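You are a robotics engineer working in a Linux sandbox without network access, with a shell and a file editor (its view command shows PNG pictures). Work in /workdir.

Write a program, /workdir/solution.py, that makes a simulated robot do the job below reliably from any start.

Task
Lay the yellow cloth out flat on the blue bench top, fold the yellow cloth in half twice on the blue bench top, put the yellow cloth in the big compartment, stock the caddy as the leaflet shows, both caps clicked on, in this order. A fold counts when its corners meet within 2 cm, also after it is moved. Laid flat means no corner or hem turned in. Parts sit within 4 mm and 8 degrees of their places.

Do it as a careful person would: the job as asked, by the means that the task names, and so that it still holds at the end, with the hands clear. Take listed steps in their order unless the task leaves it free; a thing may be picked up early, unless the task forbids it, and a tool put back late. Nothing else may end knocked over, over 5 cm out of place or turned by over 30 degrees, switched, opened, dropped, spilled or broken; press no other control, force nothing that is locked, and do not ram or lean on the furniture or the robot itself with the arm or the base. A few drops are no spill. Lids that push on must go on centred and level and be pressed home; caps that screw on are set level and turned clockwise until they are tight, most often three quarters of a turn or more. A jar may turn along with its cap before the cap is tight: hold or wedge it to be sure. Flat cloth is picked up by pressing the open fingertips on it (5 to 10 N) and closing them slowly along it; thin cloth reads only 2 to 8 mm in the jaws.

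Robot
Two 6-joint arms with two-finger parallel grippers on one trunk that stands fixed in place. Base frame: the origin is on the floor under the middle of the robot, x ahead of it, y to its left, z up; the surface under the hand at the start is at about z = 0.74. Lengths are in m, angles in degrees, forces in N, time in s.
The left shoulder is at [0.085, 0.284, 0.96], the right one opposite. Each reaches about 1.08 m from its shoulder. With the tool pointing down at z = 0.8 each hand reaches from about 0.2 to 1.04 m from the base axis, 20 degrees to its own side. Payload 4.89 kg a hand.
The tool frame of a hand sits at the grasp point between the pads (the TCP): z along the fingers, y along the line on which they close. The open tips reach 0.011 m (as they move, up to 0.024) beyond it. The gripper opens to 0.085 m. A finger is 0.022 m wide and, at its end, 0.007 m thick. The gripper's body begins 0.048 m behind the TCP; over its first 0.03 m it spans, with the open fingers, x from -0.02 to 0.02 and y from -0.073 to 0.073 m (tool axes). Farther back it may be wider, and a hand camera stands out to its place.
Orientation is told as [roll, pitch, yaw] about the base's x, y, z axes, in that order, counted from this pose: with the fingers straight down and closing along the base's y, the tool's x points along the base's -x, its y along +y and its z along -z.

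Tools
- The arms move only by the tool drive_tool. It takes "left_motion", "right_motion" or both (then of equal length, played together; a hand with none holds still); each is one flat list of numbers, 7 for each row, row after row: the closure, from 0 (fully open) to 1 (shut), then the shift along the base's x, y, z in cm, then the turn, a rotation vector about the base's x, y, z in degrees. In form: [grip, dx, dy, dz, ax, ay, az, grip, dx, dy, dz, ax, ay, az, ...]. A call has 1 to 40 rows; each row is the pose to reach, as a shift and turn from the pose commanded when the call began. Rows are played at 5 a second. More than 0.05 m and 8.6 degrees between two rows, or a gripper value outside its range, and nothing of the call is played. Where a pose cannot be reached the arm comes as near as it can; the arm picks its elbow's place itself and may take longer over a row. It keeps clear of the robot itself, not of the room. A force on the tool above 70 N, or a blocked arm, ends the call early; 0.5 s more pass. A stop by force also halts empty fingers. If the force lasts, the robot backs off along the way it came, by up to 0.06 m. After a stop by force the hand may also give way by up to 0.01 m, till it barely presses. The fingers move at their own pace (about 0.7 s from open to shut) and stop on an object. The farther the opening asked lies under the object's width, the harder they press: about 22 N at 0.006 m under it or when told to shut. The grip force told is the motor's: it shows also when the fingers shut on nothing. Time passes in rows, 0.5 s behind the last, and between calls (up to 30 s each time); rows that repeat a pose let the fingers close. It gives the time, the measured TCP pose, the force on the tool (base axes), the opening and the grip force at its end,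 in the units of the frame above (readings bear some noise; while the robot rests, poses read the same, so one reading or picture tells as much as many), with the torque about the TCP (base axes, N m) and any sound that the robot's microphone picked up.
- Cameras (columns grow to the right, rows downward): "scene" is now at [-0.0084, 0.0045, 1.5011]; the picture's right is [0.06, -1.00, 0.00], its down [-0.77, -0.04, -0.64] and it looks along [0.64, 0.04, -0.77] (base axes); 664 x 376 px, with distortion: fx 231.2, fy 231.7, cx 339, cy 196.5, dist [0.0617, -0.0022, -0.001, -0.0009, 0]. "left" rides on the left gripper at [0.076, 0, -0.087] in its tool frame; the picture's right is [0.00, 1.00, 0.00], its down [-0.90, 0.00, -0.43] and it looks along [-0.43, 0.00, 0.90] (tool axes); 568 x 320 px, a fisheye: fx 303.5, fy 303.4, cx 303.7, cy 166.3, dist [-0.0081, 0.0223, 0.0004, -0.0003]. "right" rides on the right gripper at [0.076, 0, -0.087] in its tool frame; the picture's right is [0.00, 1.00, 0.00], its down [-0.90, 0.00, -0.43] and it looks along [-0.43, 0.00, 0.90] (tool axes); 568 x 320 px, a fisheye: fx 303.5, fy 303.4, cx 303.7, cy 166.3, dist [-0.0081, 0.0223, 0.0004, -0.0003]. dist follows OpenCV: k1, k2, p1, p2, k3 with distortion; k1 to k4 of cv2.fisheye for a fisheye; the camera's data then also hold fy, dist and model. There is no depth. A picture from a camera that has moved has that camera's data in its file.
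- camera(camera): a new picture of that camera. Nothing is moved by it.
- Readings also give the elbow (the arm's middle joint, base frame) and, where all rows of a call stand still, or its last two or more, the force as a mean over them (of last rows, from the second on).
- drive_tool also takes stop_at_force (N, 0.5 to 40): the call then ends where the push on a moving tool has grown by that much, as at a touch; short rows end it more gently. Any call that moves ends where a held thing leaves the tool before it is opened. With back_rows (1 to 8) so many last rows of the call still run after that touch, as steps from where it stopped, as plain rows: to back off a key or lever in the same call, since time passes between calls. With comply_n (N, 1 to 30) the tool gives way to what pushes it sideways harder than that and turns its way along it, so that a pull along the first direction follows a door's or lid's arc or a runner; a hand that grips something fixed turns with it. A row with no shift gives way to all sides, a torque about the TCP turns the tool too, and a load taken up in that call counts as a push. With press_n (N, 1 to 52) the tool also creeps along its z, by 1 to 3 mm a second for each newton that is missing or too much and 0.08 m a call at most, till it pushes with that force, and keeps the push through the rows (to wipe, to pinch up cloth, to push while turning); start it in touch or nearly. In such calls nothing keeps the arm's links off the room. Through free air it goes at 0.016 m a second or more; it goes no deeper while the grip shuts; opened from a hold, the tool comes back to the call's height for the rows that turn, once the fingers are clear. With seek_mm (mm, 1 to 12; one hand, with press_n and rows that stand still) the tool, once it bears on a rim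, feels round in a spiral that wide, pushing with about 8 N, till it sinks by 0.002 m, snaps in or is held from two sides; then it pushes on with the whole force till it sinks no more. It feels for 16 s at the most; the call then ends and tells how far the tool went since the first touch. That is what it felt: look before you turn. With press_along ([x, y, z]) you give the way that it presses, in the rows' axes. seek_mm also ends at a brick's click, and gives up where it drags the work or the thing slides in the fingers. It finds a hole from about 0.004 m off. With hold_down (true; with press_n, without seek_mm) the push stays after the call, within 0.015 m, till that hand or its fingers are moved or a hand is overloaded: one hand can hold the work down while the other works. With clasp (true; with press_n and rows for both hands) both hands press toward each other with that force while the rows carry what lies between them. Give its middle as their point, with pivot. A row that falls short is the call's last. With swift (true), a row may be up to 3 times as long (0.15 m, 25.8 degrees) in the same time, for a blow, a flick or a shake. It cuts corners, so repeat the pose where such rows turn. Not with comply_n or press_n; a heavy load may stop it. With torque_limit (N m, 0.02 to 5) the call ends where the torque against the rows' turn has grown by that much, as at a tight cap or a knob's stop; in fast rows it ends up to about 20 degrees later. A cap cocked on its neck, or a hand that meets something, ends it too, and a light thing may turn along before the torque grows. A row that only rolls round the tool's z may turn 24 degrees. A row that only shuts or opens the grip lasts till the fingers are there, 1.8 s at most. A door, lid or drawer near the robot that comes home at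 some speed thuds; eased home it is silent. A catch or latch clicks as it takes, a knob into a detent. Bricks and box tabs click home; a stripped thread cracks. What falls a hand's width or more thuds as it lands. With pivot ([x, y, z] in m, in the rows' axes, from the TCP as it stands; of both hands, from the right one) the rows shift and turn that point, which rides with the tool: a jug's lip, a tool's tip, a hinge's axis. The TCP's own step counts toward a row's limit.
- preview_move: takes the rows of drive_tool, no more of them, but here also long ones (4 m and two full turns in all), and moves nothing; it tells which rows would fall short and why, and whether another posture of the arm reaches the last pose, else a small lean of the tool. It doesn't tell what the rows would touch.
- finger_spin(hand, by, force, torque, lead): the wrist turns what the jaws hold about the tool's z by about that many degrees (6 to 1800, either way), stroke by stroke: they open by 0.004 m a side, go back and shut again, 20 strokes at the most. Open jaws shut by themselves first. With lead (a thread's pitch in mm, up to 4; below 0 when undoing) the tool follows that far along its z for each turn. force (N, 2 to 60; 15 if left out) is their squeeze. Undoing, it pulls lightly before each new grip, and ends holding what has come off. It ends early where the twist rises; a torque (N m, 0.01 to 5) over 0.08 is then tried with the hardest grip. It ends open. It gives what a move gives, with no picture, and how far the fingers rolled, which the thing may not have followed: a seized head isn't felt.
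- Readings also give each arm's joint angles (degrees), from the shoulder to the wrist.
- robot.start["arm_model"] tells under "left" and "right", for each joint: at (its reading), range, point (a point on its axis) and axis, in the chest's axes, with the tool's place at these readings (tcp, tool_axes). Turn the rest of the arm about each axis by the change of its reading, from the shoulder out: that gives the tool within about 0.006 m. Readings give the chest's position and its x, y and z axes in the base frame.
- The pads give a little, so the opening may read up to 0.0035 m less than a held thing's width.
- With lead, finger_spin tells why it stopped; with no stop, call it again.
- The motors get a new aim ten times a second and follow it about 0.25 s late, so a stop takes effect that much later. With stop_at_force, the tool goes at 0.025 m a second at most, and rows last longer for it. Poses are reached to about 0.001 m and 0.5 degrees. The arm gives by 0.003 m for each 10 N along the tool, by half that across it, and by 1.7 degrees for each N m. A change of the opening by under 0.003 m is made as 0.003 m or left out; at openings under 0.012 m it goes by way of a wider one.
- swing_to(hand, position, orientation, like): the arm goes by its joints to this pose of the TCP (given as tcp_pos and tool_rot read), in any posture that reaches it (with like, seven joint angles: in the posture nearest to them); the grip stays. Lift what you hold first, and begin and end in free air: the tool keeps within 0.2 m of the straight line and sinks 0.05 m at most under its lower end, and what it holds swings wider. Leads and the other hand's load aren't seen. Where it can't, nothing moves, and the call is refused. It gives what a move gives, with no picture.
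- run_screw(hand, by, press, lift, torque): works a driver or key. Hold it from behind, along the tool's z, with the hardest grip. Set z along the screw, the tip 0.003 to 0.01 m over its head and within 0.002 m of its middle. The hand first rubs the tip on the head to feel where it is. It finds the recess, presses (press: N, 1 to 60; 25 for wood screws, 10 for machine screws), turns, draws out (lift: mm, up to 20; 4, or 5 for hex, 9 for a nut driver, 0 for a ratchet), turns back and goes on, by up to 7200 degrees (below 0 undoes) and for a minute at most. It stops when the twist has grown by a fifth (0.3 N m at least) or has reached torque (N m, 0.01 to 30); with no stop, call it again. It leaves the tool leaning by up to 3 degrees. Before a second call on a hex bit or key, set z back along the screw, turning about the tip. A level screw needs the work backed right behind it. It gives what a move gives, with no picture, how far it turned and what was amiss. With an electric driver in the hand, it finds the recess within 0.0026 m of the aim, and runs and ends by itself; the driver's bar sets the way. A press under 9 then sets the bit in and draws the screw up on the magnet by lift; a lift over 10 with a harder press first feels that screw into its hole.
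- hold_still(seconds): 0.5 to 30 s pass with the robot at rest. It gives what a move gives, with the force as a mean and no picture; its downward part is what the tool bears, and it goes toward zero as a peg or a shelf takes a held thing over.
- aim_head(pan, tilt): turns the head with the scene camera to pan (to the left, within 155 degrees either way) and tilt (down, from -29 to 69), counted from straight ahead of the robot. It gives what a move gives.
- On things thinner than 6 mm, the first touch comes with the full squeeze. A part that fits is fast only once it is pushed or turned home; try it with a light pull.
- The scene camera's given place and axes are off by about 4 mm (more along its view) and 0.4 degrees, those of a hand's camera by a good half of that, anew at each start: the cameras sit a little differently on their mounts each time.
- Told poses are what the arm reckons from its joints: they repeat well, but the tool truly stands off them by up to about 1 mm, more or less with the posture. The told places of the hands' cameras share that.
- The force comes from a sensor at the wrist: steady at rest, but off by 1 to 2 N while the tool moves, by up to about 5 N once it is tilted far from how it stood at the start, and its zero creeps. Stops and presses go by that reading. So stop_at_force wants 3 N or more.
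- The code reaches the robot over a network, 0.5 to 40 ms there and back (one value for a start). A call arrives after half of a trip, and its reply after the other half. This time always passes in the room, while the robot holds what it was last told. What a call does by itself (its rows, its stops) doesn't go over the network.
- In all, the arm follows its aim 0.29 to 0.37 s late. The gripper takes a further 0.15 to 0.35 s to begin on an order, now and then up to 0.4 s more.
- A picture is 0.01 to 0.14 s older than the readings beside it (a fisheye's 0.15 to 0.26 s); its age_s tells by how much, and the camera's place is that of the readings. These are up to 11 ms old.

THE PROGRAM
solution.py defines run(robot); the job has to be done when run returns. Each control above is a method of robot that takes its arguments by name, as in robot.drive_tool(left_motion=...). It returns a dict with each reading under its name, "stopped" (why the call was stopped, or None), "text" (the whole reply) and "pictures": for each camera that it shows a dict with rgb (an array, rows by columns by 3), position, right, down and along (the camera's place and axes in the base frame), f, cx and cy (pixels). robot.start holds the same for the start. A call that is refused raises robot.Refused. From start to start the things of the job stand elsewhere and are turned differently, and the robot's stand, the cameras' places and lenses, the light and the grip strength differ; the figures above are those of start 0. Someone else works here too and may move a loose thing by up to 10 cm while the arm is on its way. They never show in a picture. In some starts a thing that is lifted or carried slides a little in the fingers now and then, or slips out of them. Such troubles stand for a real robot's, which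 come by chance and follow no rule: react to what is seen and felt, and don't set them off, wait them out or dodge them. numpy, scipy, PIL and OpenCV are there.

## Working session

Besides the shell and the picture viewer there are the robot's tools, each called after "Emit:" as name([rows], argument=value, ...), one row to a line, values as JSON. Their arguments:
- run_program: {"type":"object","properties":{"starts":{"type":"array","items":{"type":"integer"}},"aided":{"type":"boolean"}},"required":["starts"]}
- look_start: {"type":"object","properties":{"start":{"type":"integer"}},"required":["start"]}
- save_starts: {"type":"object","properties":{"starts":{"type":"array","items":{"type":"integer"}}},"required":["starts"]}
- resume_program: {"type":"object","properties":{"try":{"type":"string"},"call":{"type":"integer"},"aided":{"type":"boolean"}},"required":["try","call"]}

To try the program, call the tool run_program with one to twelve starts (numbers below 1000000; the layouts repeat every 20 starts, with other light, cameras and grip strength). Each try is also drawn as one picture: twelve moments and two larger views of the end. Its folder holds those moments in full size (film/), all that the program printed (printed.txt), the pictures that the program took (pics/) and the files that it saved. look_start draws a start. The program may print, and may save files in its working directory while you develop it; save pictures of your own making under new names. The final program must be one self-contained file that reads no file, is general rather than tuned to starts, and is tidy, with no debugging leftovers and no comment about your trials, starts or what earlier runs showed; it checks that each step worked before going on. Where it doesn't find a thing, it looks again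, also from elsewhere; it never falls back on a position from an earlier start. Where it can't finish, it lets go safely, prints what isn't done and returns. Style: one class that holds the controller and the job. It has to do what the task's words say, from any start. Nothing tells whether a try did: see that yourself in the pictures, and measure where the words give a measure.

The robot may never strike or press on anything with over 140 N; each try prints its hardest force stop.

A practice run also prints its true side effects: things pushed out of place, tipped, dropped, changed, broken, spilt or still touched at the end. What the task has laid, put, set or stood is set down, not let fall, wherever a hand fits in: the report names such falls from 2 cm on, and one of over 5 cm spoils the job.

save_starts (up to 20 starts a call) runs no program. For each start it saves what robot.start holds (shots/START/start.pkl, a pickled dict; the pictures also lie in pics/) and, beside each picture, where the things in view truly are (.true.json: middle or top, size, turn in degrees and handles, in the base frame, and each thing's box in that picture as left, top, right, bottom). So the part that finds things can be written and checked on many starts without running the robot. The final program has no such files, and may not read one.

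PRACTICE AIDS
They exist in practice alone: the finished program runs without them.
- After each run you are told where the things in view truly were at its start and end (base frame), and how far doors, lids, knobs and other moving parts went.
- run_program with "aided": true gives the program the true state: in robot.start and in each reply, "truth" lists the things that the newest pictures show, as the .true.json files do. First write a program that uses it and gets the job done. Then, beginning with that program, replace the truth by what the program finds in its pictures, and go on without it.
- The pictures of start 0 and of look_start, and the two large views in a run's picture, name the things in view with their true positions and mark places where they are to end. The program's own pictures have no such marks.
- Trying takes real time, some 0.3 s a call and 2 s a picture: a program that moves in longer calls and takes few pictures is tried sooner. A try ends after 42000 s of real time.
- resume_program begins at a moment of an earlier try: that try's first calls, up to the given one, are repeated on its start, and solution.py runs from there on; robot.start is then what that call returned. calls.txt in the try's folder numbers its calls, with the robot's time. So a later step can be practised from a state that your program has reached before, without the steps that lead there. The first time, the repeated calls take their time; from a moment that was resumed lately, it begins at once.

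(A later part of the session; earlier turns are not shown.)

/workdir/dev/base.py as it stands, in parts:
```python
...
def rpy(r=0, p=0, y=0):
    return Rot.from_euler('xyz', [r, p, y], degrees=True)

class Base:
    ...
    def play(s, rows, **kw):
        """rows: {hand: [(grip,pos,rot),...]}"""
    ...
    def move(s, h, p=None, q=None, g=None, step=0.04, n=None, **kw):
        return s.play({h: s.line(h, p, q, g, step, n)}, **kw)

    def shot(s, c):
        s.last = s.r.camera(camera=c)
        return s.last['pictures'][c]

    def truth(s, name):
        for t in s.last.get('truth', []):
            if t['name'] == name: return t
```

```bash
cd /workdir; ls runs runs/002_start0 runs/002_start0/*/; cat runs/002_start0/calls.txt | cut -c1-200 | head -50; cut -c1-300 runs/002_start0/printed.txt | head -60
```

```text
runs:
002_start0

runs/002_start0:
calls.txt
film
film.png
pics
printed.txt
solution.py

runs/002_start0/film/:
00_0s.png
01_5s.png
02_5s.png
03_12s.png
04_12s.png
05_17s.png
06_17s.png
07_23s.png
08_23s.png
09_28s.png
10_28s.png
11_29s.png

runs/002_start0/pics/:
000_left.json
000_left.png
000_right.json
000_right.png
000_scene.json
000_scene.png
003_left.json
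003_left.png
005_left.json
005_left.png
008_left.json
008_left.png
010_left.json
010_left.png
012_left.json
012_left.png
014_left.json
014_left.png
016_left.json
016_left.png
019_left.json
019_left.png
021_left.json
021_left.png
023_left.json
023_left.png
025_left.json
025_left.png
029_left.json
029_left.png
031_left.json
031_left.png
033_left.json
033_left.png
036_left.json
036_left.png
038_left.json
038_left.png
040_left.json
040_left.png
042_left.json
042_left.png
045_left.json
045_left.png
047_left.json
047_left.png
1 1.2 s drive_tool
2 2.6 s drive_tool
3 2.6 s camera
4 3.9 s drive_tool
5 3.9 s camera
6 5.5 s drive_tool
7 5.5 s camera
8 6.7 s drive_tool
9 6.7 s camera
10 7.9 s drive_tool
11 7.9 s camera
12 9.1 s drive_tool
13 9.1 s camera
14 10.3 s drive_tool
15 10.3 s camera
16 11.8 s drive_tool
17 11.8 s camera
18 13.0 s drive_tool
19 13.0 s camera
20 14.2 s drive_tool
21 14.2 s camera
22 15.4 s drive_tool
23 15.4 s camera
24 17.0 s drive_tool
25 18.2 s drive_tool
26 18.2 s camera
27 19.9 s drive_tool
28 19.9 s camera
29 21.6 s drive_tool
30 21.6 s camera
31 23.0 s drive_tool
32 23.0 s camera
33 24.2 s drive_tool
34 24.2 s camera
35 25.4 s drive_tool
36 25.4 s camera
37 26.6 s drive_tool
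38 26.6 s camera
39 28.0 s drive_tool
40 28.0 s camera
41 29.2 s drive_tool
42 29.2 s camera
dict_keys(['stopped', 'text', 't', 'left_tcp_pos', 'left_tool_rot', 'left_wrist_force', 'left_ft_torque', 'left_finger_gap', 'left_grasp_force', 'left_joint angles', 'left_elbow', 'right_tcp_pos', 'right_tool_rot', 'right_wrist_force', 'right_ft_torque', 'right_finger_gap', 'right_grasp_force', 'rig
[{'name': 'yellow cloth', 'centre': [0.639, -0.17, 0.762], 'corners': [[0.723, -0.066, 0.741], [0.531, -0.199, 0.766], [0.54, -0.207, 0.741], [0.746, -0.149, 0.751]], 'top_z': 0.813, 'own_corners': [[0.54, -0.207, 0.741], [0.647, -0.199, 0.741], [0.723, -0.066, 0.741], [0.604, -0.197, 0.79]], 'lies_
['Refused', 'start']
dict_keys(['stopped', 'text', 't', 'left_tcp_pos', 'left_tool_rot', 'left_wrist_force', 'left_ft_torque', 'left_finger_gap', 'left_grasp_force', 'left_joint angles', 'left_elbow', 'right_tcp_pos', 'right_tool_rot', 'right_wrist_force', 'right_ft_torque', 'right_finger_gap', 'right_grasp_force', 'rig
left_tcp_pos: [0.6794, 0.3299, 1.0497]
left_tool_rot: [0.1, 0.0, 0.0]
left_wrist_force: [0.3, 1.0, -0.6]
left_ft_torque: [-0.13, 0.04, 0.0]
left_finger_gap: 0.0853
left_grasp_force: 0.1
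left_joint angles: [-4.0, 17.3, 0.0, 83.5, 100.9, 90.1, -4.0]
left_elbow: [0.1869, 0.4222, 1.3662]
right_tcp_pos: [0.5431, -0.1378, 1.025]
right_tool_rot: [0.0, 0.0, 0.0]
right_wrist_force: [0.1, -0.2, 0.0]
right_ft_torque: [0.03, 0.01, 0.0]
right_finger_gap: 0.0853
right_grasp_force: 0.0
right_joint angles: [16.4, 9.2, 0.0, 97.5, 106.7, 90.0, 16.4]
right_elbow: [0.1228, -0.3938, 1.3799]
left joints allow a turn about the tool's z of: [170.0, -180.0]
chest position: [-0.0001, -0.0, 0.9599]
chest axes: [[1.0, 0.0, -0.0001], [0.0, 1.0, 0.0], [0.0001, 0.0, 1.0]]
head pan, tilt: [3.4, 50.0] 1.8226714134216309
t: 2.6
left_tcp_pos: [0.7203, 0.3299, 0.9301]
left_tool_rot: [0.2, -30.1, -0.1]
left_wrist_force: [0.4, -0.3, 0.5]
left_ft_torque: [0.01, 0.09, 0.0]
left_finger_gap: 0.0853
left_grasp_force: 0.1
left_joint angles: [-4.6, 21.4, 0.0, 111.3, 162.7, 87.8, -4.1]
left_elbow: [0.215, 0.426, 1.356]
right_tcp_pos: [0.5428, -0.1379, 1.0252]
right_tool_rot: [0.0, 0.0, 0.0]
right_wrist_force: [0.7, -0.2, 0.6]
right_ft_torque: [0.02, 0.12, 0.0]
right_finger_gap: 0.0853
right_grasp_force: 0.1
right_joint angles: [16.4, 9.1, 0.0, 97.5, 106.7, 90.0, 16.4]
right_elbow: [0.1228, -0.3938, 1.3799]
left joints allow a turn about the tool's z of: [170.0, -180.0]
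chest position: [-0.0002, -0.0001, 0.9599]
chest axes: [[1.0, 0.0, 0.0001], [0.0, 1.0, 0.0001], [-0.0001, -0.0001, 1.0]]
head pan, tilt: [3.3, 50.0]
shot 1.622286319732666 taken dict_keys(['stopped', 'text', 'taken', 'truth', 'pictures'])
t: 3.9
left_tcp_pos: [0.7197, 0.4303, 0.9301]
left_tool_rot: [0.0, -30.1, -0.1]
left_wrist_force: [0.6, -0.9, 0.1]
left_ft_torque: [0.09, 0.08, 0.05]
left_finger_gap: 0.0853
left_grasp_force: 0.1
left_joint angles: [-15.5, 20.4, 0.0, 112.7, 162.2, 82.3, -13.5]
left_elbow: [0.2041, 0.4531, 1.3579]
right_tcp_pos: [0.543, -0.1378, 1.0251]
right_tool_rot: [0.0, 0.0, 0.0]
right_wrist_force: [0.1, 0.5, -0.3]
right_ft_torque: [-0.08, 0.0, 0.02]
right_finger_gap: 0.0853
```

```bash
cd /workdir; cat > dev/mont.py <<'EOF'
import sys,cv2,numpy as np,os
def mont(files,out,cols=3,scale=1.0,labels=None):
    ims=[]
    for k,f in enumerate(files):
        im=cv2.imread(f) if isinstance(f,str) else f.copy()
        if scale!=1: im=cv2.resize(im,None,fx=scale,fy=scale,interpolation=cv2.INTER_CUBIC if scale>1 else cv2.INTER_AREA)
        lab=labels[k] if labels else (os.path.basename(f)[:-4] if isinstance(f,str) else '')
        cv2.putText(im,str(lab),(4,16),0,0.5,(0,0,255),1)
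        ims.append(im)
    H=max(i.shape[0] for i in ims);W=max(i.shape[1] for i in ims)
    rows=(len(ims)+cols-1)//cols
    M=np.zeros((rows*H,cols*W,3),np.uint8)
    for k,im in enumerate(ims): M[k//cols*H:k//cols*H+im.shape[0],k%cols*W:k%cols*W+im.shape[1]]=im
    cv2.imwrite(out,M)
if __name__=='__main__':
    mont(sys.argv[4:],sys.argv[1],int(sys.argv[2]),float(sys.argv[3]))
EOF
P=runs/002_start0/pics; python3 dev/mont.py tmp/a.png 2 1.7 $P/003_left.png $P/012_left.png $P/014_left.png $P/016_left.png $P/010_left.png $P/021_left.png; python3 dev/mont.py tmp/b.png 3 1.15 $P/0{29,31,33,36,38,40,42,45,47}_left.png;  python3 dev/mont.py tmp/c.png 2 1.7 $P/0{19,21,23,25}_left.png
```

```text
(no output)
```

View /workdir/tmp/a.png

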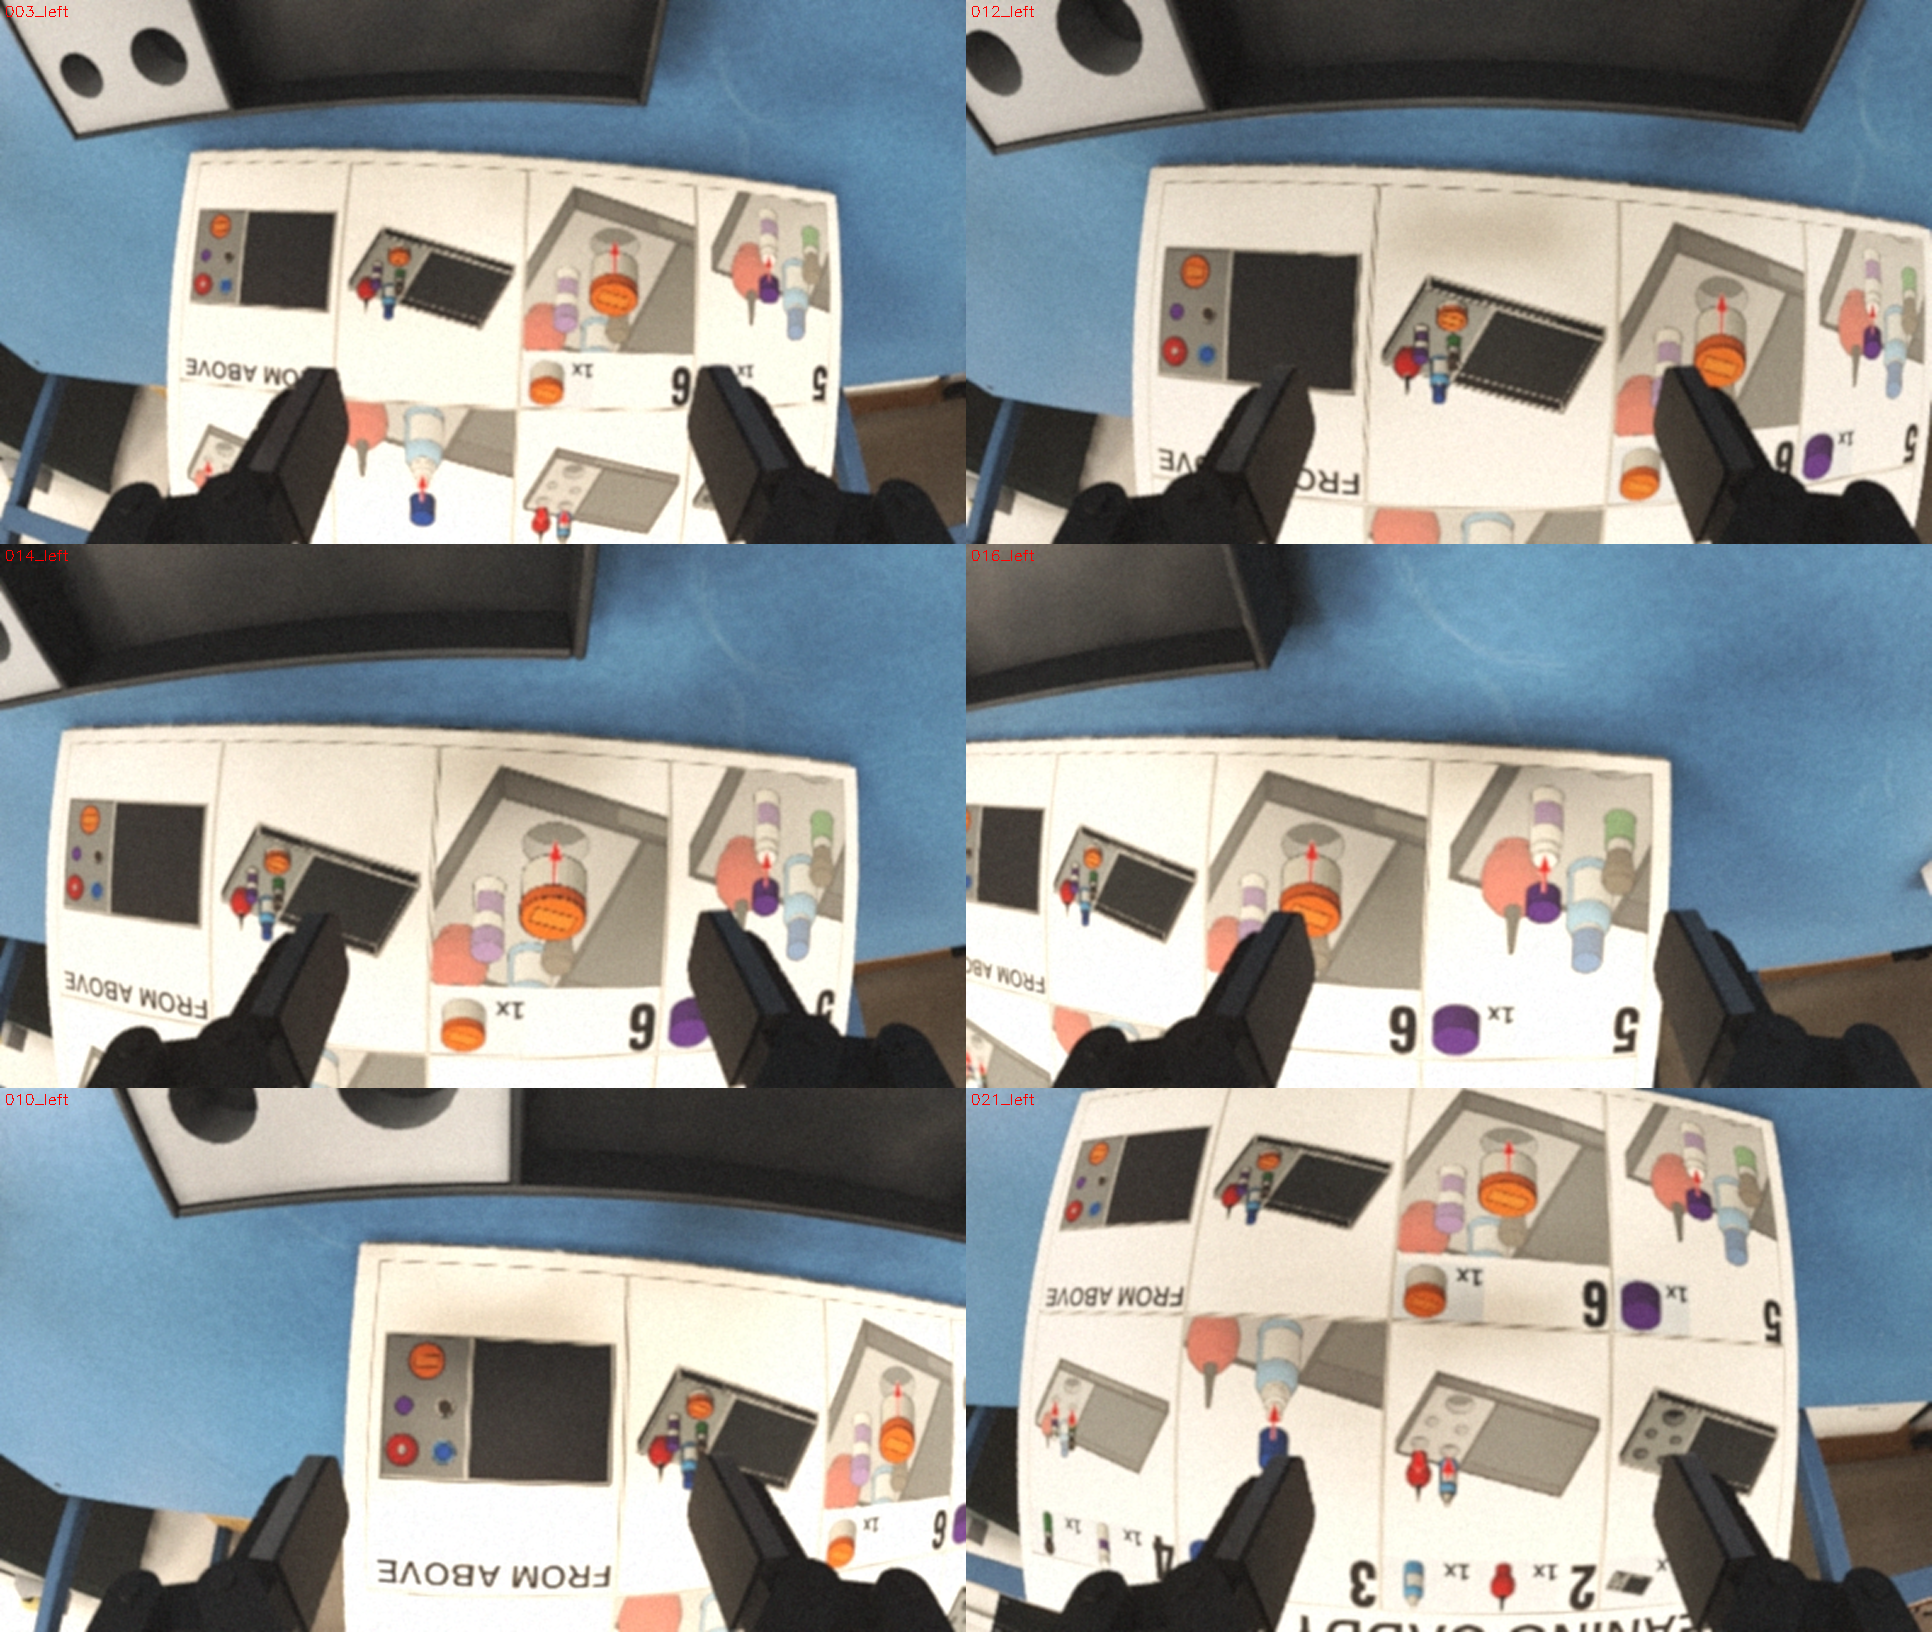

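View /workdir/tmp/b.png

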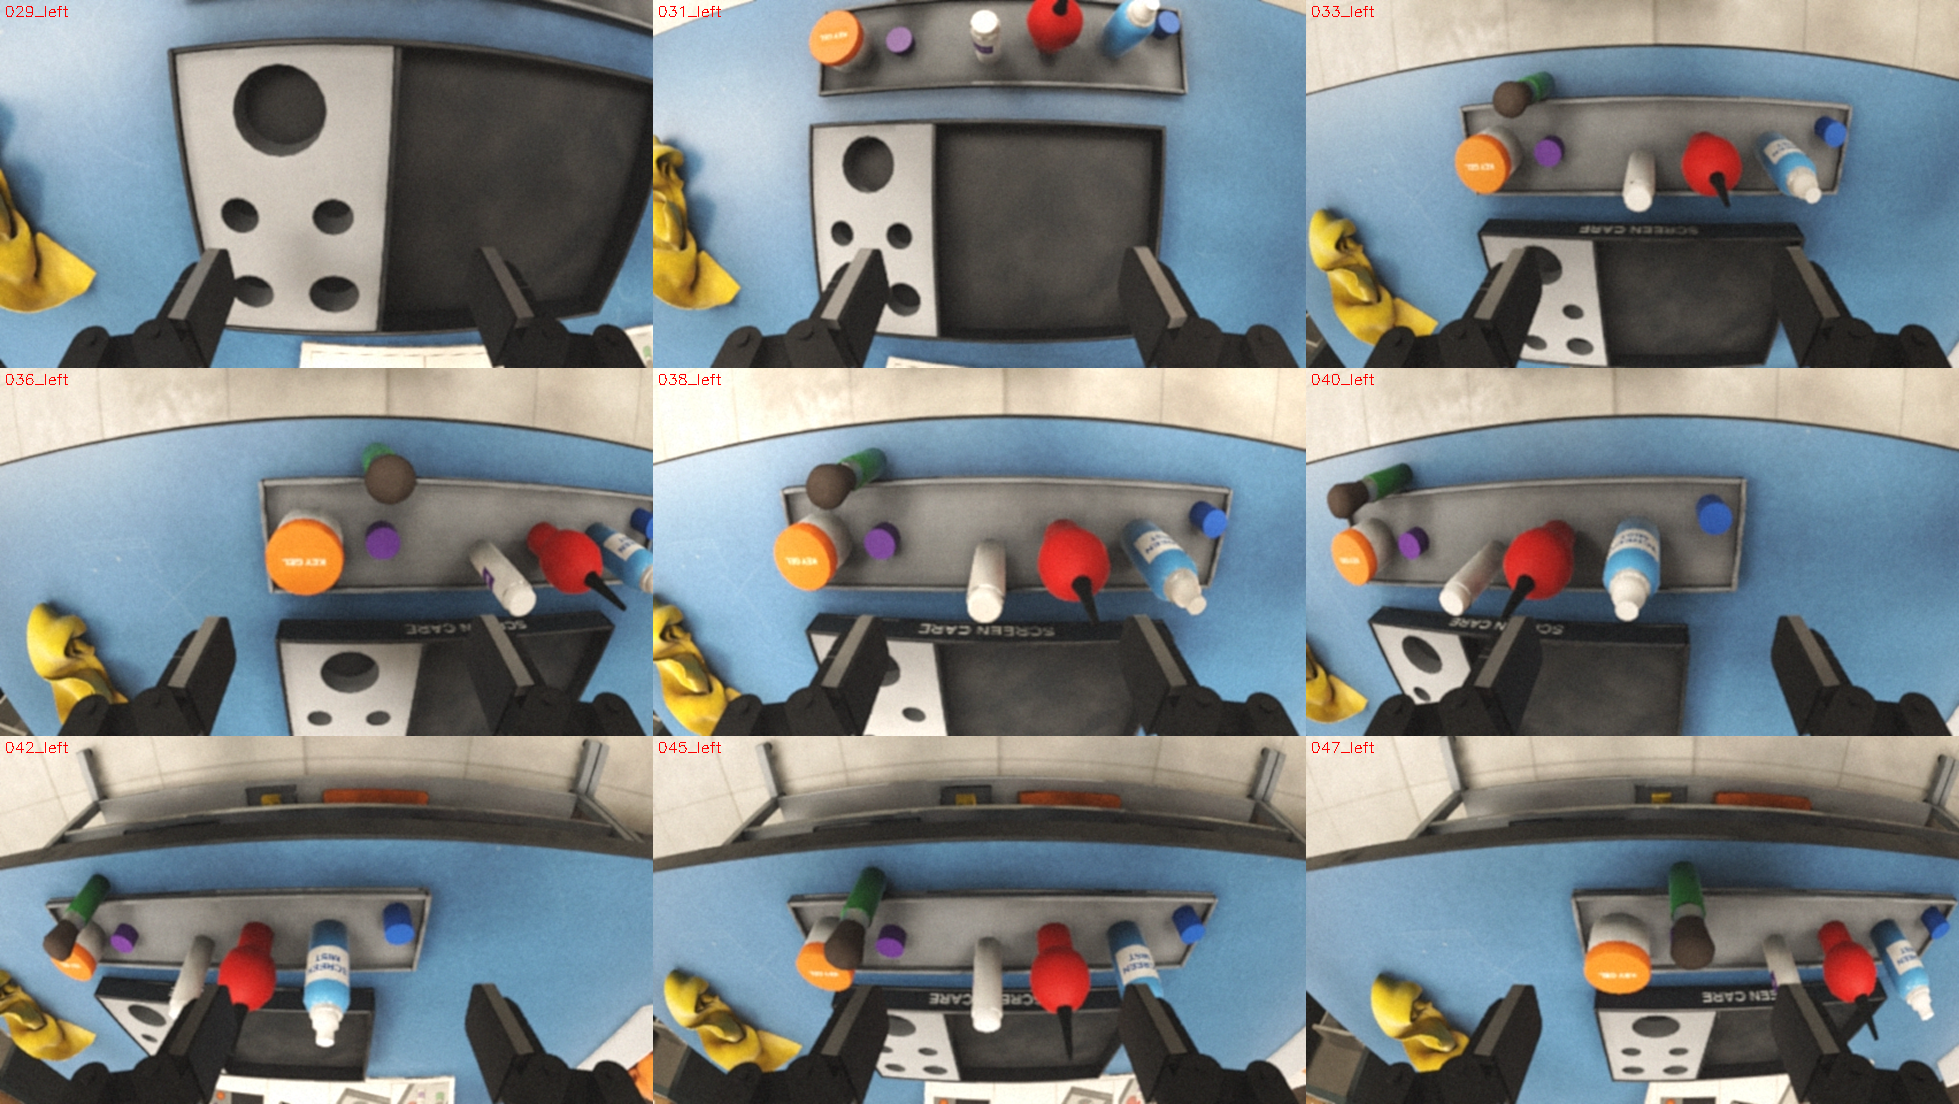

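```bash
cd /workdir
cat > dev/e2.py <<'EOF'
def cl(b):
    t=b.truth('yellow cloth')
    if t: print('   cloth',t['own_corners'],t['lies_open'],t['top_z'])
    return t
def st(b,h,tag):
    r=b.last
    print(tag,'t',r['t'],r[h+'_tcp_pos'],r[h+'_tool_rot'],'F',r[h+'_wrist_force'],'gap',r[h+'_finger_gap'],r[h+'_grasp_force'],r['stopped'],'wall',round(time.time()-T0,1))
def run(robot):
    global T0
    T0=time.time()
    b = Base(robot)
    t=cl(b)
    c=np.array(t['own_corners'][2]); m=np.array(t['centre'])
    d=(m-c)[:2]; d/=np.linalg.norm(d)
    h='right'
    b.move(h,[0.64,-0.17,0.92],rpy(0,15,0)); b.shot(h)
    yaw=np.degrees(np.arctan2(d[1],d[0]))-90
    yaw=(yaw+90)%180-90
    p=np.r_[c[:2]+d*0.015,0.80]
    b.move(h,p,rpy(0,0,yaw),g=0.5); st(b,h,'above'); b.shot(h)
    p[2]=0.768
    b.move(h,p); st(b,h,'low')
    p[2]=0.75
    b.move(h,p,stop_at_force=4); st(b,h,'touch'); b.shot(h)
    b.play({h:[(g,b.pos[h],b.rot[h]) for g in [0.5,0.5,0.55,0.6,0.65,0.7,0.75,0.8,0.85,0.9,0.95,1,1,1]]},press_n=7); st(b,h,'pinch'); cl(b); print(b.last['text'][-400:])
    b.shot(h)
    b.move(h,b.pos[h]+[0,0,0.05],step=0.015); st(b,h,'lift'); cl(b); b.shot(h)
    b.move(h,[0.62,-0.15,1.0],rpy(0,0,0),step=0.03); st(b,h,'lift'); cl(b)
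    b.move(h,[0.62,-0.15,1.22],step=0.03); st(b,h,'lift'); cl(b)
    b.shot('scene'); cl(b)
    b.move('left',[0.55,0.30,1.10],rpy(0,0,0)); st(b,'left','l')
    b.move('left',[0.60,0.20,1.03],rpy(0,-65,-90)); st(b,'left','l')
    b.shot('left'); cl(b)
    b.move(h,None,rpy(0,0,90)); b.shot('left'); cl(b); b.shot('scene')
    b.move(h,None,rpy(0,0,-90)); b.shot('left'); cl(b); b.shot('scene')
    b.move(h,[0.85,-0.2,1.15],rpy(0,0,0),step=0.03); st(b,h,'x'); cl(b)
    b.move(h,[0.75,-0.2,0.98],step=0.03); st(b,h,'x'); cl(b)
    b.move(h,[0.50,-0.2,0.78],step=0.03); st(b,h,'x'); cl(b)
    b.move(h,None,g=0.5,n=3); st(b,h,'x'); cl(b)
    b.move(h,[0.70,-0.2,1.05],rpy(0,25,0),g=0); b.shot(h); cl(b); b.shot('scene')
EOF
cat dev/base.py dev/e2.py > solution.py
```

```text
(no output)
```

Emit:
run_program(starts=[0], aided=true)

```text
start 0: the program ran to its end; ended at 47 s after 30 calls; force stops 0; side effects: none; picture: runs/003_start0/film.png
truly, at the start (base frame, m): yellow cloth middle [0.639, -0.17, 0.762], its own corners [[0.54, -0.207, 0.741], [0.647, -0.199, 0.741], [0.723, -0.066, 0.741], [0.604, -0.197, 0.79]], 19% lying open; blue bench top top [0.78, 0.32, 0.74], turned -90.0 degrees; big compartment top [0.646, 0.291, 0.748], turned -91.0 degrees; cleaning caddy middle [0.645, 0.232, 0.756], turned -91.0 degrees; spray bottle middle [0.468, 0.353, 0.794], turned -90.0 degrees; dust puffer middle [0.468, 0.292, 0.8], turned -90.0 degrees; gel pot middle [0.468, 0.104, 0.766], turned -90.0 degrees; key brush middle [0.41, 0.153, 0.781], turned -115.0 degrees; swab tube middle [0.481, 0.238, 0.783], turned 47.0 degrees; spray cap middle [0.447, 0.406, 0.756], turned -69.0 degrees; swab tube cap middle [0.468, 0.157, 0.752], turned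 -90.0 degrees; caddy leaflet middle [0.9, 0.328, 0.873], turned -95.0 degrees; stock tray middle [0.468, 0.25, 0.746], turned -90.0 degrees
truly, at the end (base frame, m): yellow cloth middle [0.673, -0.221, 0.753], its own corners [[0.76, -0.294, 0.742], [0.668, -0.188, 0.741], [0.484, -0.19, 0.741], [0.68, -0.159, 0.741]], 34% lying open; blue bench top top [0.78, 0.32, 0.74], turned -90.0 degrees; big compartment top [0.646, 0.291, 0.748], turned -91.0 degrees; cleaning caddy middle [0.645, 0.232, 0.756], turned -91.0 degrees; spray bottle middle [0.468, 0.353, 0.794], turned -90.0 degrees; dust puffer middle [0.468, 0.292, 0.8], turned -90.0 degrees; gel pot middle [0.468, 0.104, 0.766], turned -90.0 degrees; key brush middle [0.41, 0.153, 0.781], turned -115.0 degrees; swab tube middle [0.481, 0.238, 0.783], turned 47.0 degrees; spray cap middle [0.447, 0.406, 0.756], turned -69.0 degrees; swab tube cap middle [0.468, 0.157, 0.752], turned -90.0 degrees; stock tray middle [0.468, 0.25, 0.746], turned -90.0 degrees; caddy leaflet middle [0.9, 0.328, 0.873], turned -95.0 degrees
low a turn about the tool's z of: [120.0, -230.0]
chest position: [-0.0003, -0.0, 0.9599]
chest axes: [[1.0, 0.0, 0.0002], [0.0, 1.0, 0.0], [-0.0002, 0.0, 1.0]]
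head pan, tilt: [3.4, 50.0]
lift t 16.8 [0.7133, -0.0782, 0.8118] [0.0, -0.3, -38.7] F [-0.5, -0.5, -0.2] gap 0.0025 7.1 None wall 55.3
   cloth [[0.538, -0.207, 0.741], [0.647, -0.199, 0.741], [0.714, -0.079, 0.788], [0.613, -0.206, 0.767]] 0.2 0.806
lift t 19.1 [0.6194, -0.1502, 0.9962] [0.0, 0.6, 0.0] F [1.1, -0.8, 0.1] gap 0.0025 6.3 None wall 65.1
   cloth [[0.54, -0.209, 0.741], [0.654, -0.16, 0.745], [0.619, -0.15, 0.972], [0.706, -0.214, 0.763]] 0.12 0.986
lift t 21.3 [0.6197, -0.1502, 1.2171] [-0.1, 0.6, -0.1] F [-0.7, -0.3, -0.7] gap 0.0025 7.2 None wall 73.4
   cloth [[0.697, -0.194, 0.81], [0.56, -0.126, 0.943], [0.619, -0.15, 1.193], [0.562, -0.098, 0.949]] 0.12 1.207
   cloth [[0.697, -0.194, 0.81], [0.56, -0.126, 0.943], [0.619, -0.15, 1.193], [0.562, -0.098, 0.949]] 0.12 1.207
l t 22.9 [0.5495, 0.2999, 1.0995] [0.1, -0.1, 0.0] F [0.6, 0.1, -0.5] gap 0.0853 0.0 None wall 80.7
l t 26.3 [0.6001, 0.2001, 1.0302] [0.3, -64.9, -90.0] F [-1.2, 1.6, -0.7] gap 0.0853 0.1 None wall 91.7
   cloth [[0.684, -0.216, 0.811], [0.579, -0.11, 0.939], [0.619, -0.15, 1.193], [0.585, -0.089, 0.944]] 0.13 1.207
   cloth [[0.694, -0.101, 0.809], [0.577, -0.184, 0.937], [0.62, -0.152, 1.193], [0.559, -0.18, 0.942]] 0.13 1.206
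   cloth [[0.539, -0.179, 0.809], [0.657, -0.121, 0.934], [0.62, -0.151, 1.193], [0.683, -0.124, 0.941]] 0.13 1.206
x t 37.8 [0.8301, -0.1964, 1.1512] [0.0, 0.3, -7.0] F [-0.1, -0.2, -0.2] gap 0.0025 6.8 None wall 136.4
   cloth [[0.89, -0.273, 0.745], [0.793, -0.174, 0.869], [0.83, -0.196, 1.128], [0.789, -0.158, 0.875]] 0.13 1.141
x t 39.9 [0.7301, -0.1963, 0.9814] [0.0, 0.3, -7.1] F [-0.3, -0.8, 0.1] gap 0.0025 7.0 None wall 144.8
   cloth [[0.879, -0.273, 0.743], [0.729, -0.216, 0.755], [0.73, -0.196, 0.958], [0.744, -0.181, 0.741]] 0.19 0.971
x t 42.7 [0.4802, -0.1964, 0.7811] [0.0, 0.3, -7.1] F [1.3, -0.6, -0.3] gap 0.0025 6.9 None wall 155.6
   cloth [[0.76, -0.294, 0.742], [0.668, -0.188, 0.741], [0.48, -0.196, 0.758], [0.68, -0.159, 0.741]] 0.33 0.78
x t 44.5 [0.4801, -0.1964, 0.7811] [0.0, 0.3, -7.1] F [1.0, -0.5, -0.2] gap 0.0425 0.1 None wall 159.8
   cloth [[0.76, -0.294, 0.742], [0.668, -0.188, 0.741], [0.484, -0.19, 0.741], [0.68, -0.159, 0.741]] 0.34 0.779
   cloth [[0.76, -0.294, 0.742], [0.668, -0.188, 0.741], [0.484, -0.19, 0.741], [0.68, -0.159, 0.741]] 0.34 0.779
```

```bash
cd /workdir; grep -v '^left\|^right\|^chest' runs/003_start0/printed.txt | head -14; python3 dev/mont.py tmp/a.png 3 1.0 $(ls runs/003_start0/pics/*.png | tail -n +4)
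```

```text
   cloth [[0.54, -0.207, 0.741], [0.647, -0.199, 0.741], [0.723, -0.066, 0.741], [0.604, -0.197, 0.79]] 0.19 0.813
above t 3.3 [0.7138, -0.0777, 0.7995] [-0.1, 0.0, -39.0] F [0.0, -0.2, 0.1] gap 0.0425 0.0 None wall 5.7
low t 4.1 [0.7137, -0.0774, 0.7682] [0.0, 0.0, -38.9] F [-0.2, 0.1, -0.6] gap 0.0425 0.1 None wall 8.6
STOP stopped in row 1 (right hand): the force on the tool changed by as much as was asked; the commanded pose now lies on the row's line, as far along as the tool got
touch t 5.2 [0.7135, -0.0777, 0.7634] [-0.1, 0.0, -38.9] F [-0.1, 0.0, 1.9] gap 0.0425 0.5 stopped in row 1 (right hand): the force on the tool changed by as much as was asked; the commanded pose now lies on the row's line, as far along as the tool got wall 12.1
pinch t 15.4 [0.7142, -0.0778, 0.765] [0.1, -0.5, -38.7] F [0.4, -0.8, 7.2] gap 0.0028 7.1 None wall 48.7
   cloth [[0.539, -0.208, 0.741], [0.647, -0.199, 0.741], [0.715, -0.078, 0.741], [0.611, -0.193, 0.787]] 0.2 0.804
 -0.9, 7.02]
head pan, tilt: [3.4, 50.0]
lift t 16.8 [0.7133, -0.0782, 0.8118] [0.0, -0.3, -38.7] F [-0.5, -0.5, -0.2] gap 0.0025 7.1 None wall 55.3
   cloth [[0.538, -0.207, 0.741], [0.647, -0.199, 0.741], [0.714, -0.079, 0.788], [0.613, -0.206, 0.767]] 0.2 0.806
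lift t 19.1 [0.6194, -0.1502, 0.9962] [0.0, 0.6, 0.0] F [1.1, -0.8, 0.1] gap 0.0025 6.3 None wall 65.1
   cloth [[0.54, -0.209, 0.741], [0.654, -0.16, 0.745], [0.619, -0.15, 0.972], [0.706, -0.214, 0.763]] 0.12 0.986
lift t 21.3 [0.6197, -0.1502, 1.2171] [-0.1, 0.6, -0.1] F [-0.7, -0.3, -0.7] gap 0.0025 7.2 None wall 73.4
```

View /workdir/tmp/a.png

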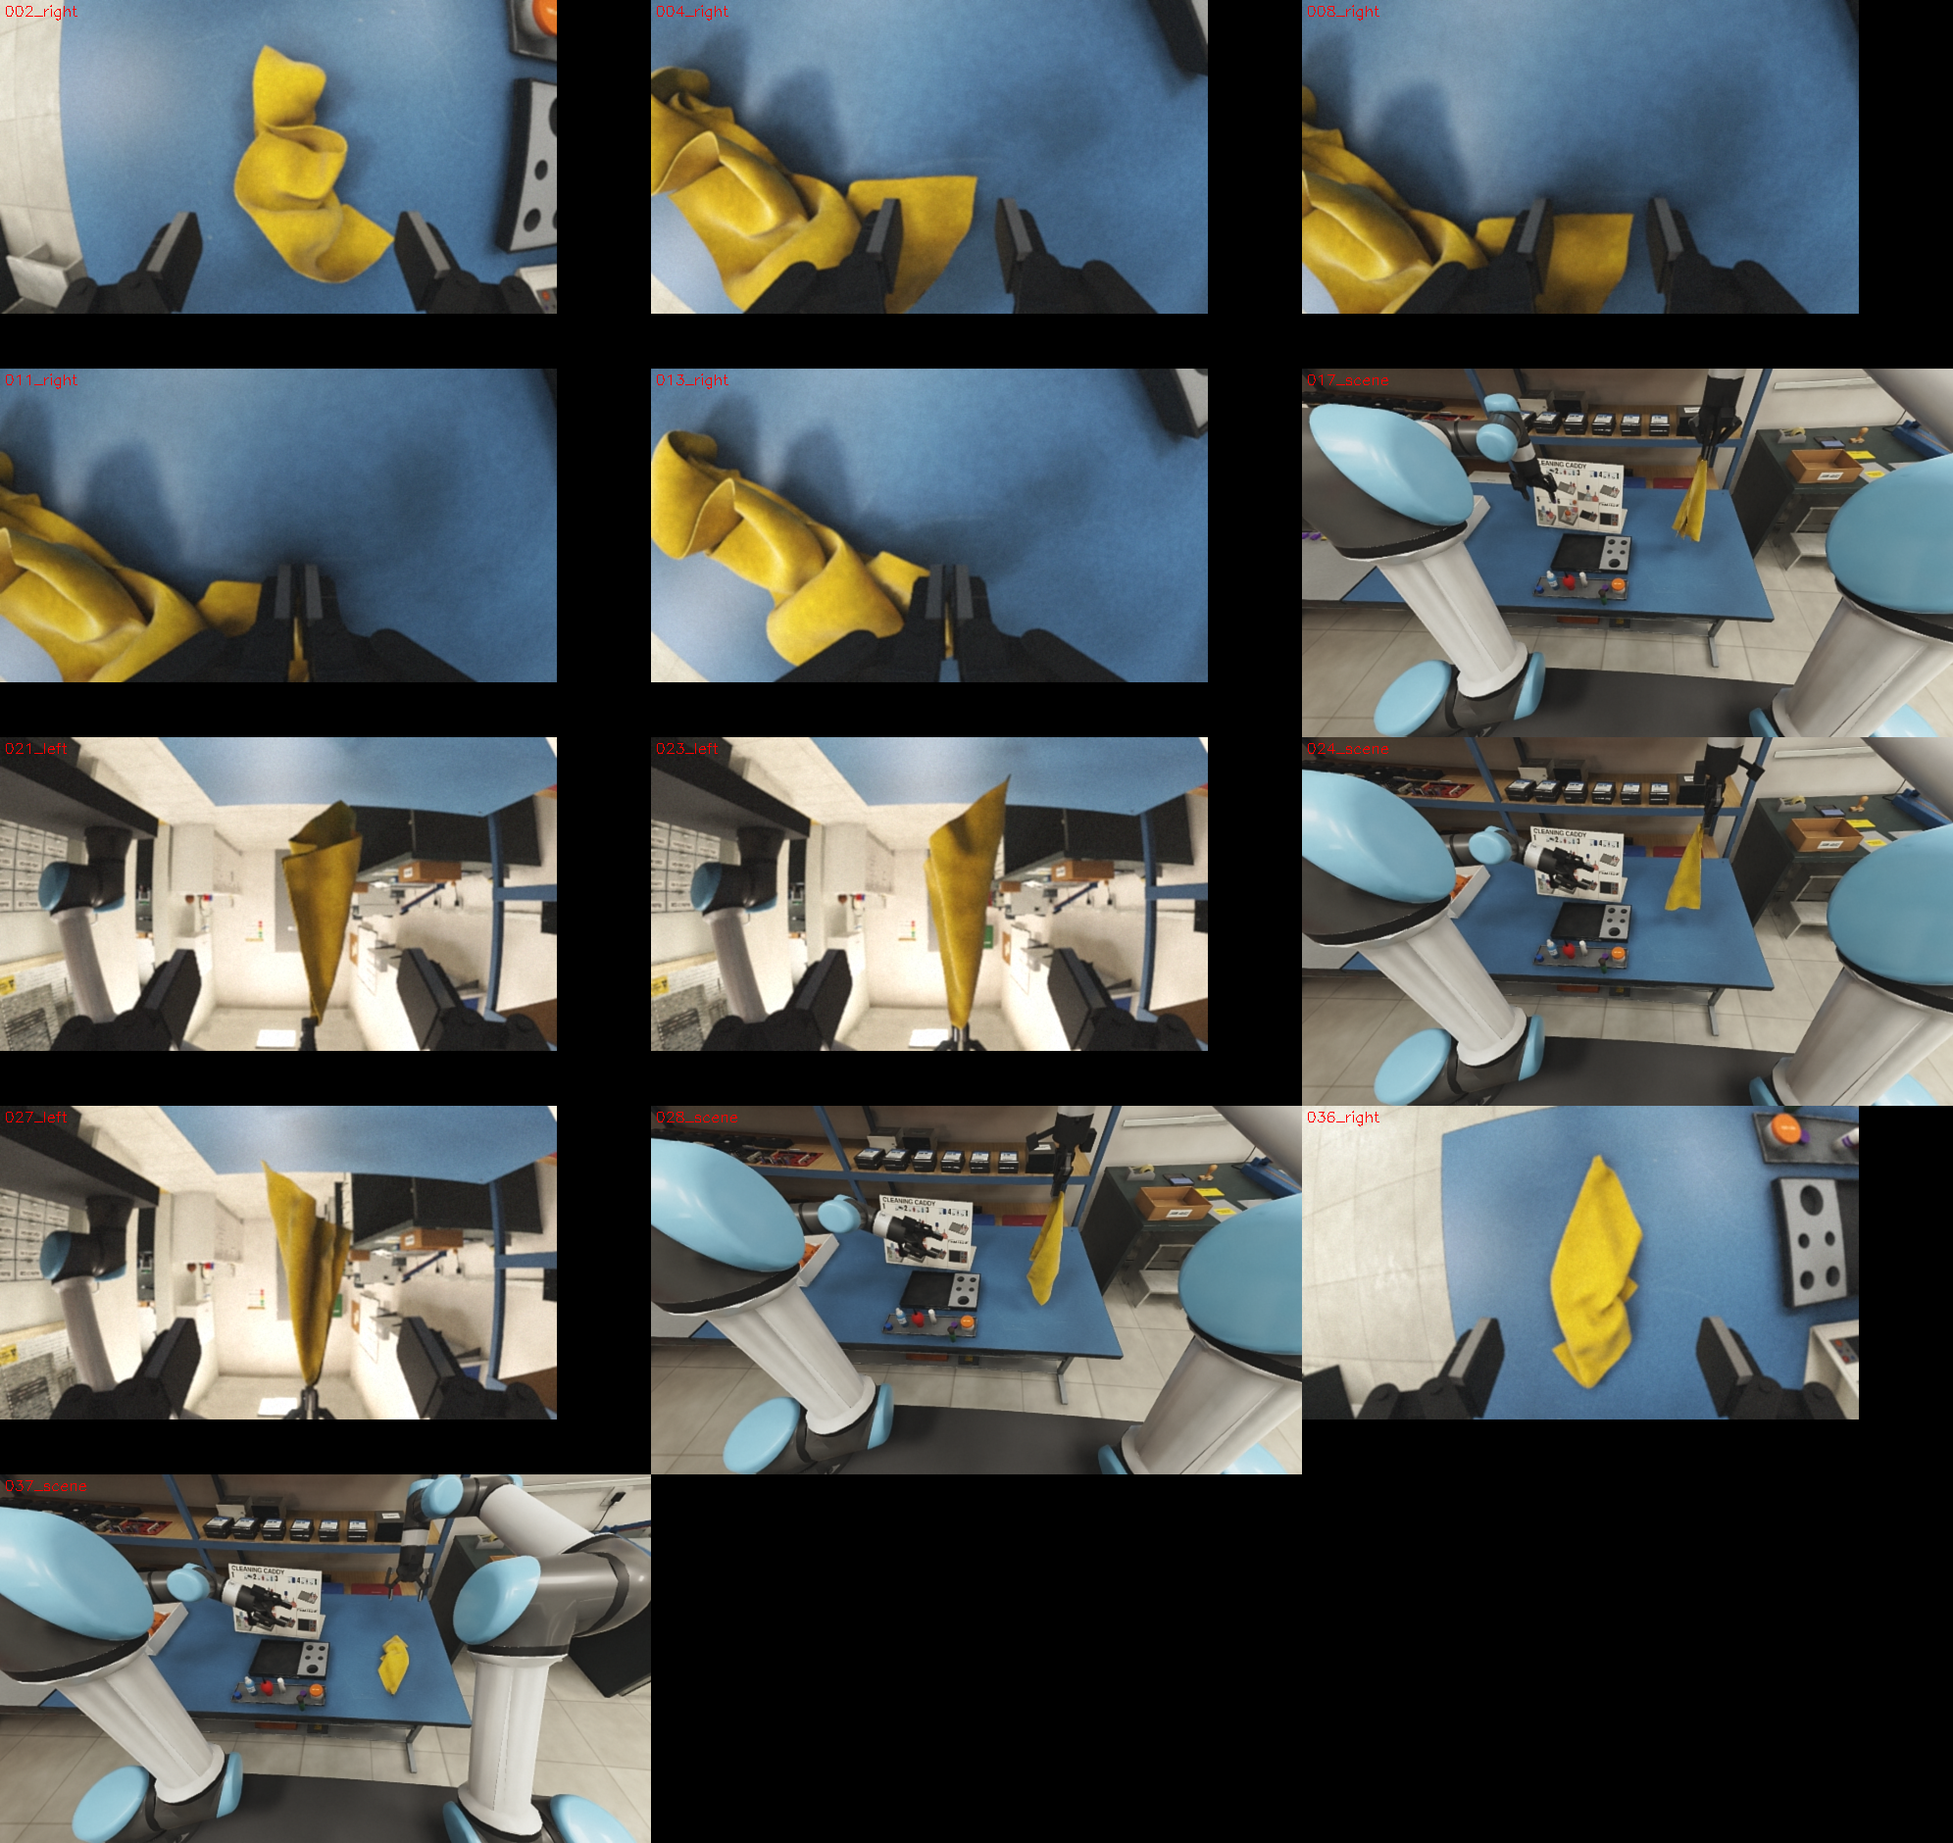

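View /workdir/runs/003_start0/film.png

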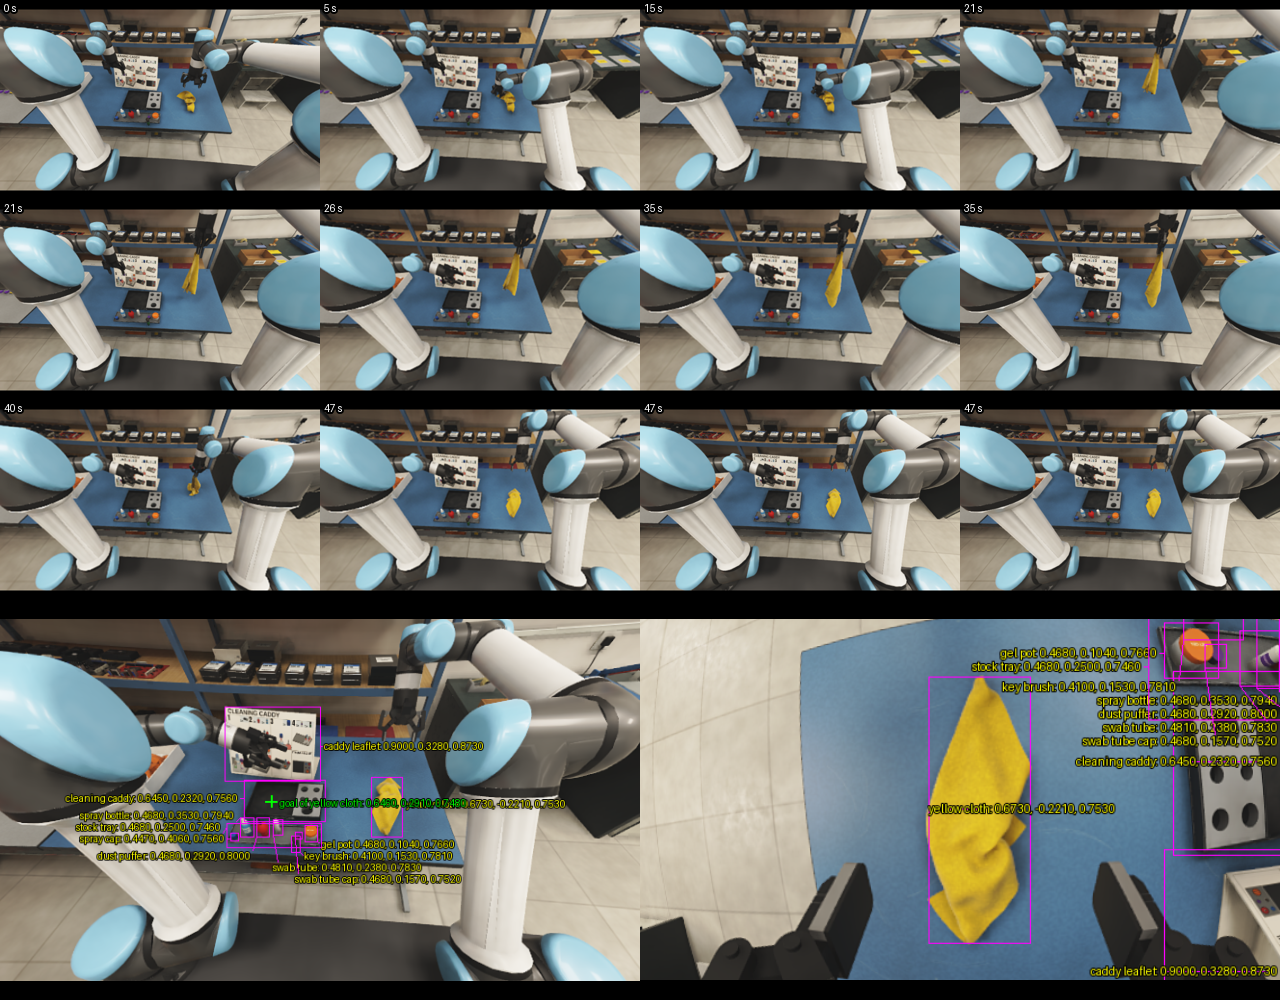

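```bash
cd /workdir; cat > dev/cam.py <<'EOF'
import numpy as np, cv2, json
class View:
    def __init__(s, p):
        s.rgb = p['rgb']; s.o = np.array(p['position'], float)
        A = np.array([p['right'], p['down'], p['along']], float)
        u, _, vt = np.linalg.svd(A); s.A = u @ vt
        s.f = np.array([p['f'], p.get('fy', p['f'])]); s.c = np.array([p['cx'], p['cy']])
        s.k = np.array(p.get('dist', [0]*5), float); s.fish = p.get('model') == 'fisheye'
    def px(s, P):
        Q = (np.asarray(P, float) - s.o) @ s.A.T
        x, y, z = Q[..., 0], Q[..., 1], Q[..., 2]; k = s.k
        if s.fish:
            r = np.hypot(x, y) + 1e-12; t = np.arctan2(r, z); t2 = t*t
            d = t*(1+t2*(k[0]+t2*(k[1]+t2*(k[2]+t2*k[3]))))/r
            return np.stack([x*d, y*d], -1)*s.f + s.c
        z = np.maximum(z, 1e-3); x, y = x/z, y/z; r2 = x*x+y*y
        d = 1+r2*(k[0]+r2*(k[1]+r2*k[4]))
        return np.stack([x*d+2*k[2]*x*y+k[3]*(r2+2*x*x), y*d+k[2]*(r2+2*y*y)+2*k[3]*x*y], -1)*s.f+s.c
    def top(s, c, half, res, z=0.74):
        n=int(2*half/res); i=(np.arange(n)-n/2+.5)*res
        X,Y=np.meshgrid(c[0]-i,c[1]-i,indexing='ij')
        uv=s.px(np.stack([X,Y,X*0+z],-1)).astype(np.float32)
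        return cv2.remap(s.rgb,uv[...,0],uv[...,1],cv2.INTER_CUBIC)
def load(f):
    p = json.load(open(f[:-4]+'.json')); p['rgb'] = cv2.imread(f)[..., ::-1].copy(); return View(p)
EOF
cat > tmp/v1.py <<'EOF'
import sys; sys.path.insert(0,'dev')
from cam import *; from mont import mont
ims=[]
for i in range(20):
    v=load(f'shots/{i}/pics/000_right.png')
    t=[t for t in json.load(open(f'shots/{i}/pics/000_scene.true.json'))['things'] if t['name']=='yellow cloth'][0]
    c=v.px(t['centre']); im=cv2.copyMakeBorder(v.rgb[...,::-1],200,200,200,200,0)
    x0,y0=int(c[0])+200-95,int(c[1])+200-95
    im=cv2.resize(im[y0:y0+190,x0:x0+190],None,fx=2,fy=2,interpolation=cv2.INTER_CUBIC)
    for k,q in enumerate(t['own_corners']):
        u=(v.px(q)+200-[x0,y0]+.5)*2
        cv2.circle(im,tuple(u.astype(int)),4,(0,0,255),1); cv2.putText(im,f'{k}:{int(1000*(q[2]-.74))}',tuple(u.astype(int)+4),0,0.45,(255,255,255),1)
    ims.append(im)
mont(ims,'tmp/a.png',5,1,list(range(20)))
EOF
python3 tmp/v1.py
```

```text
(no output)
```

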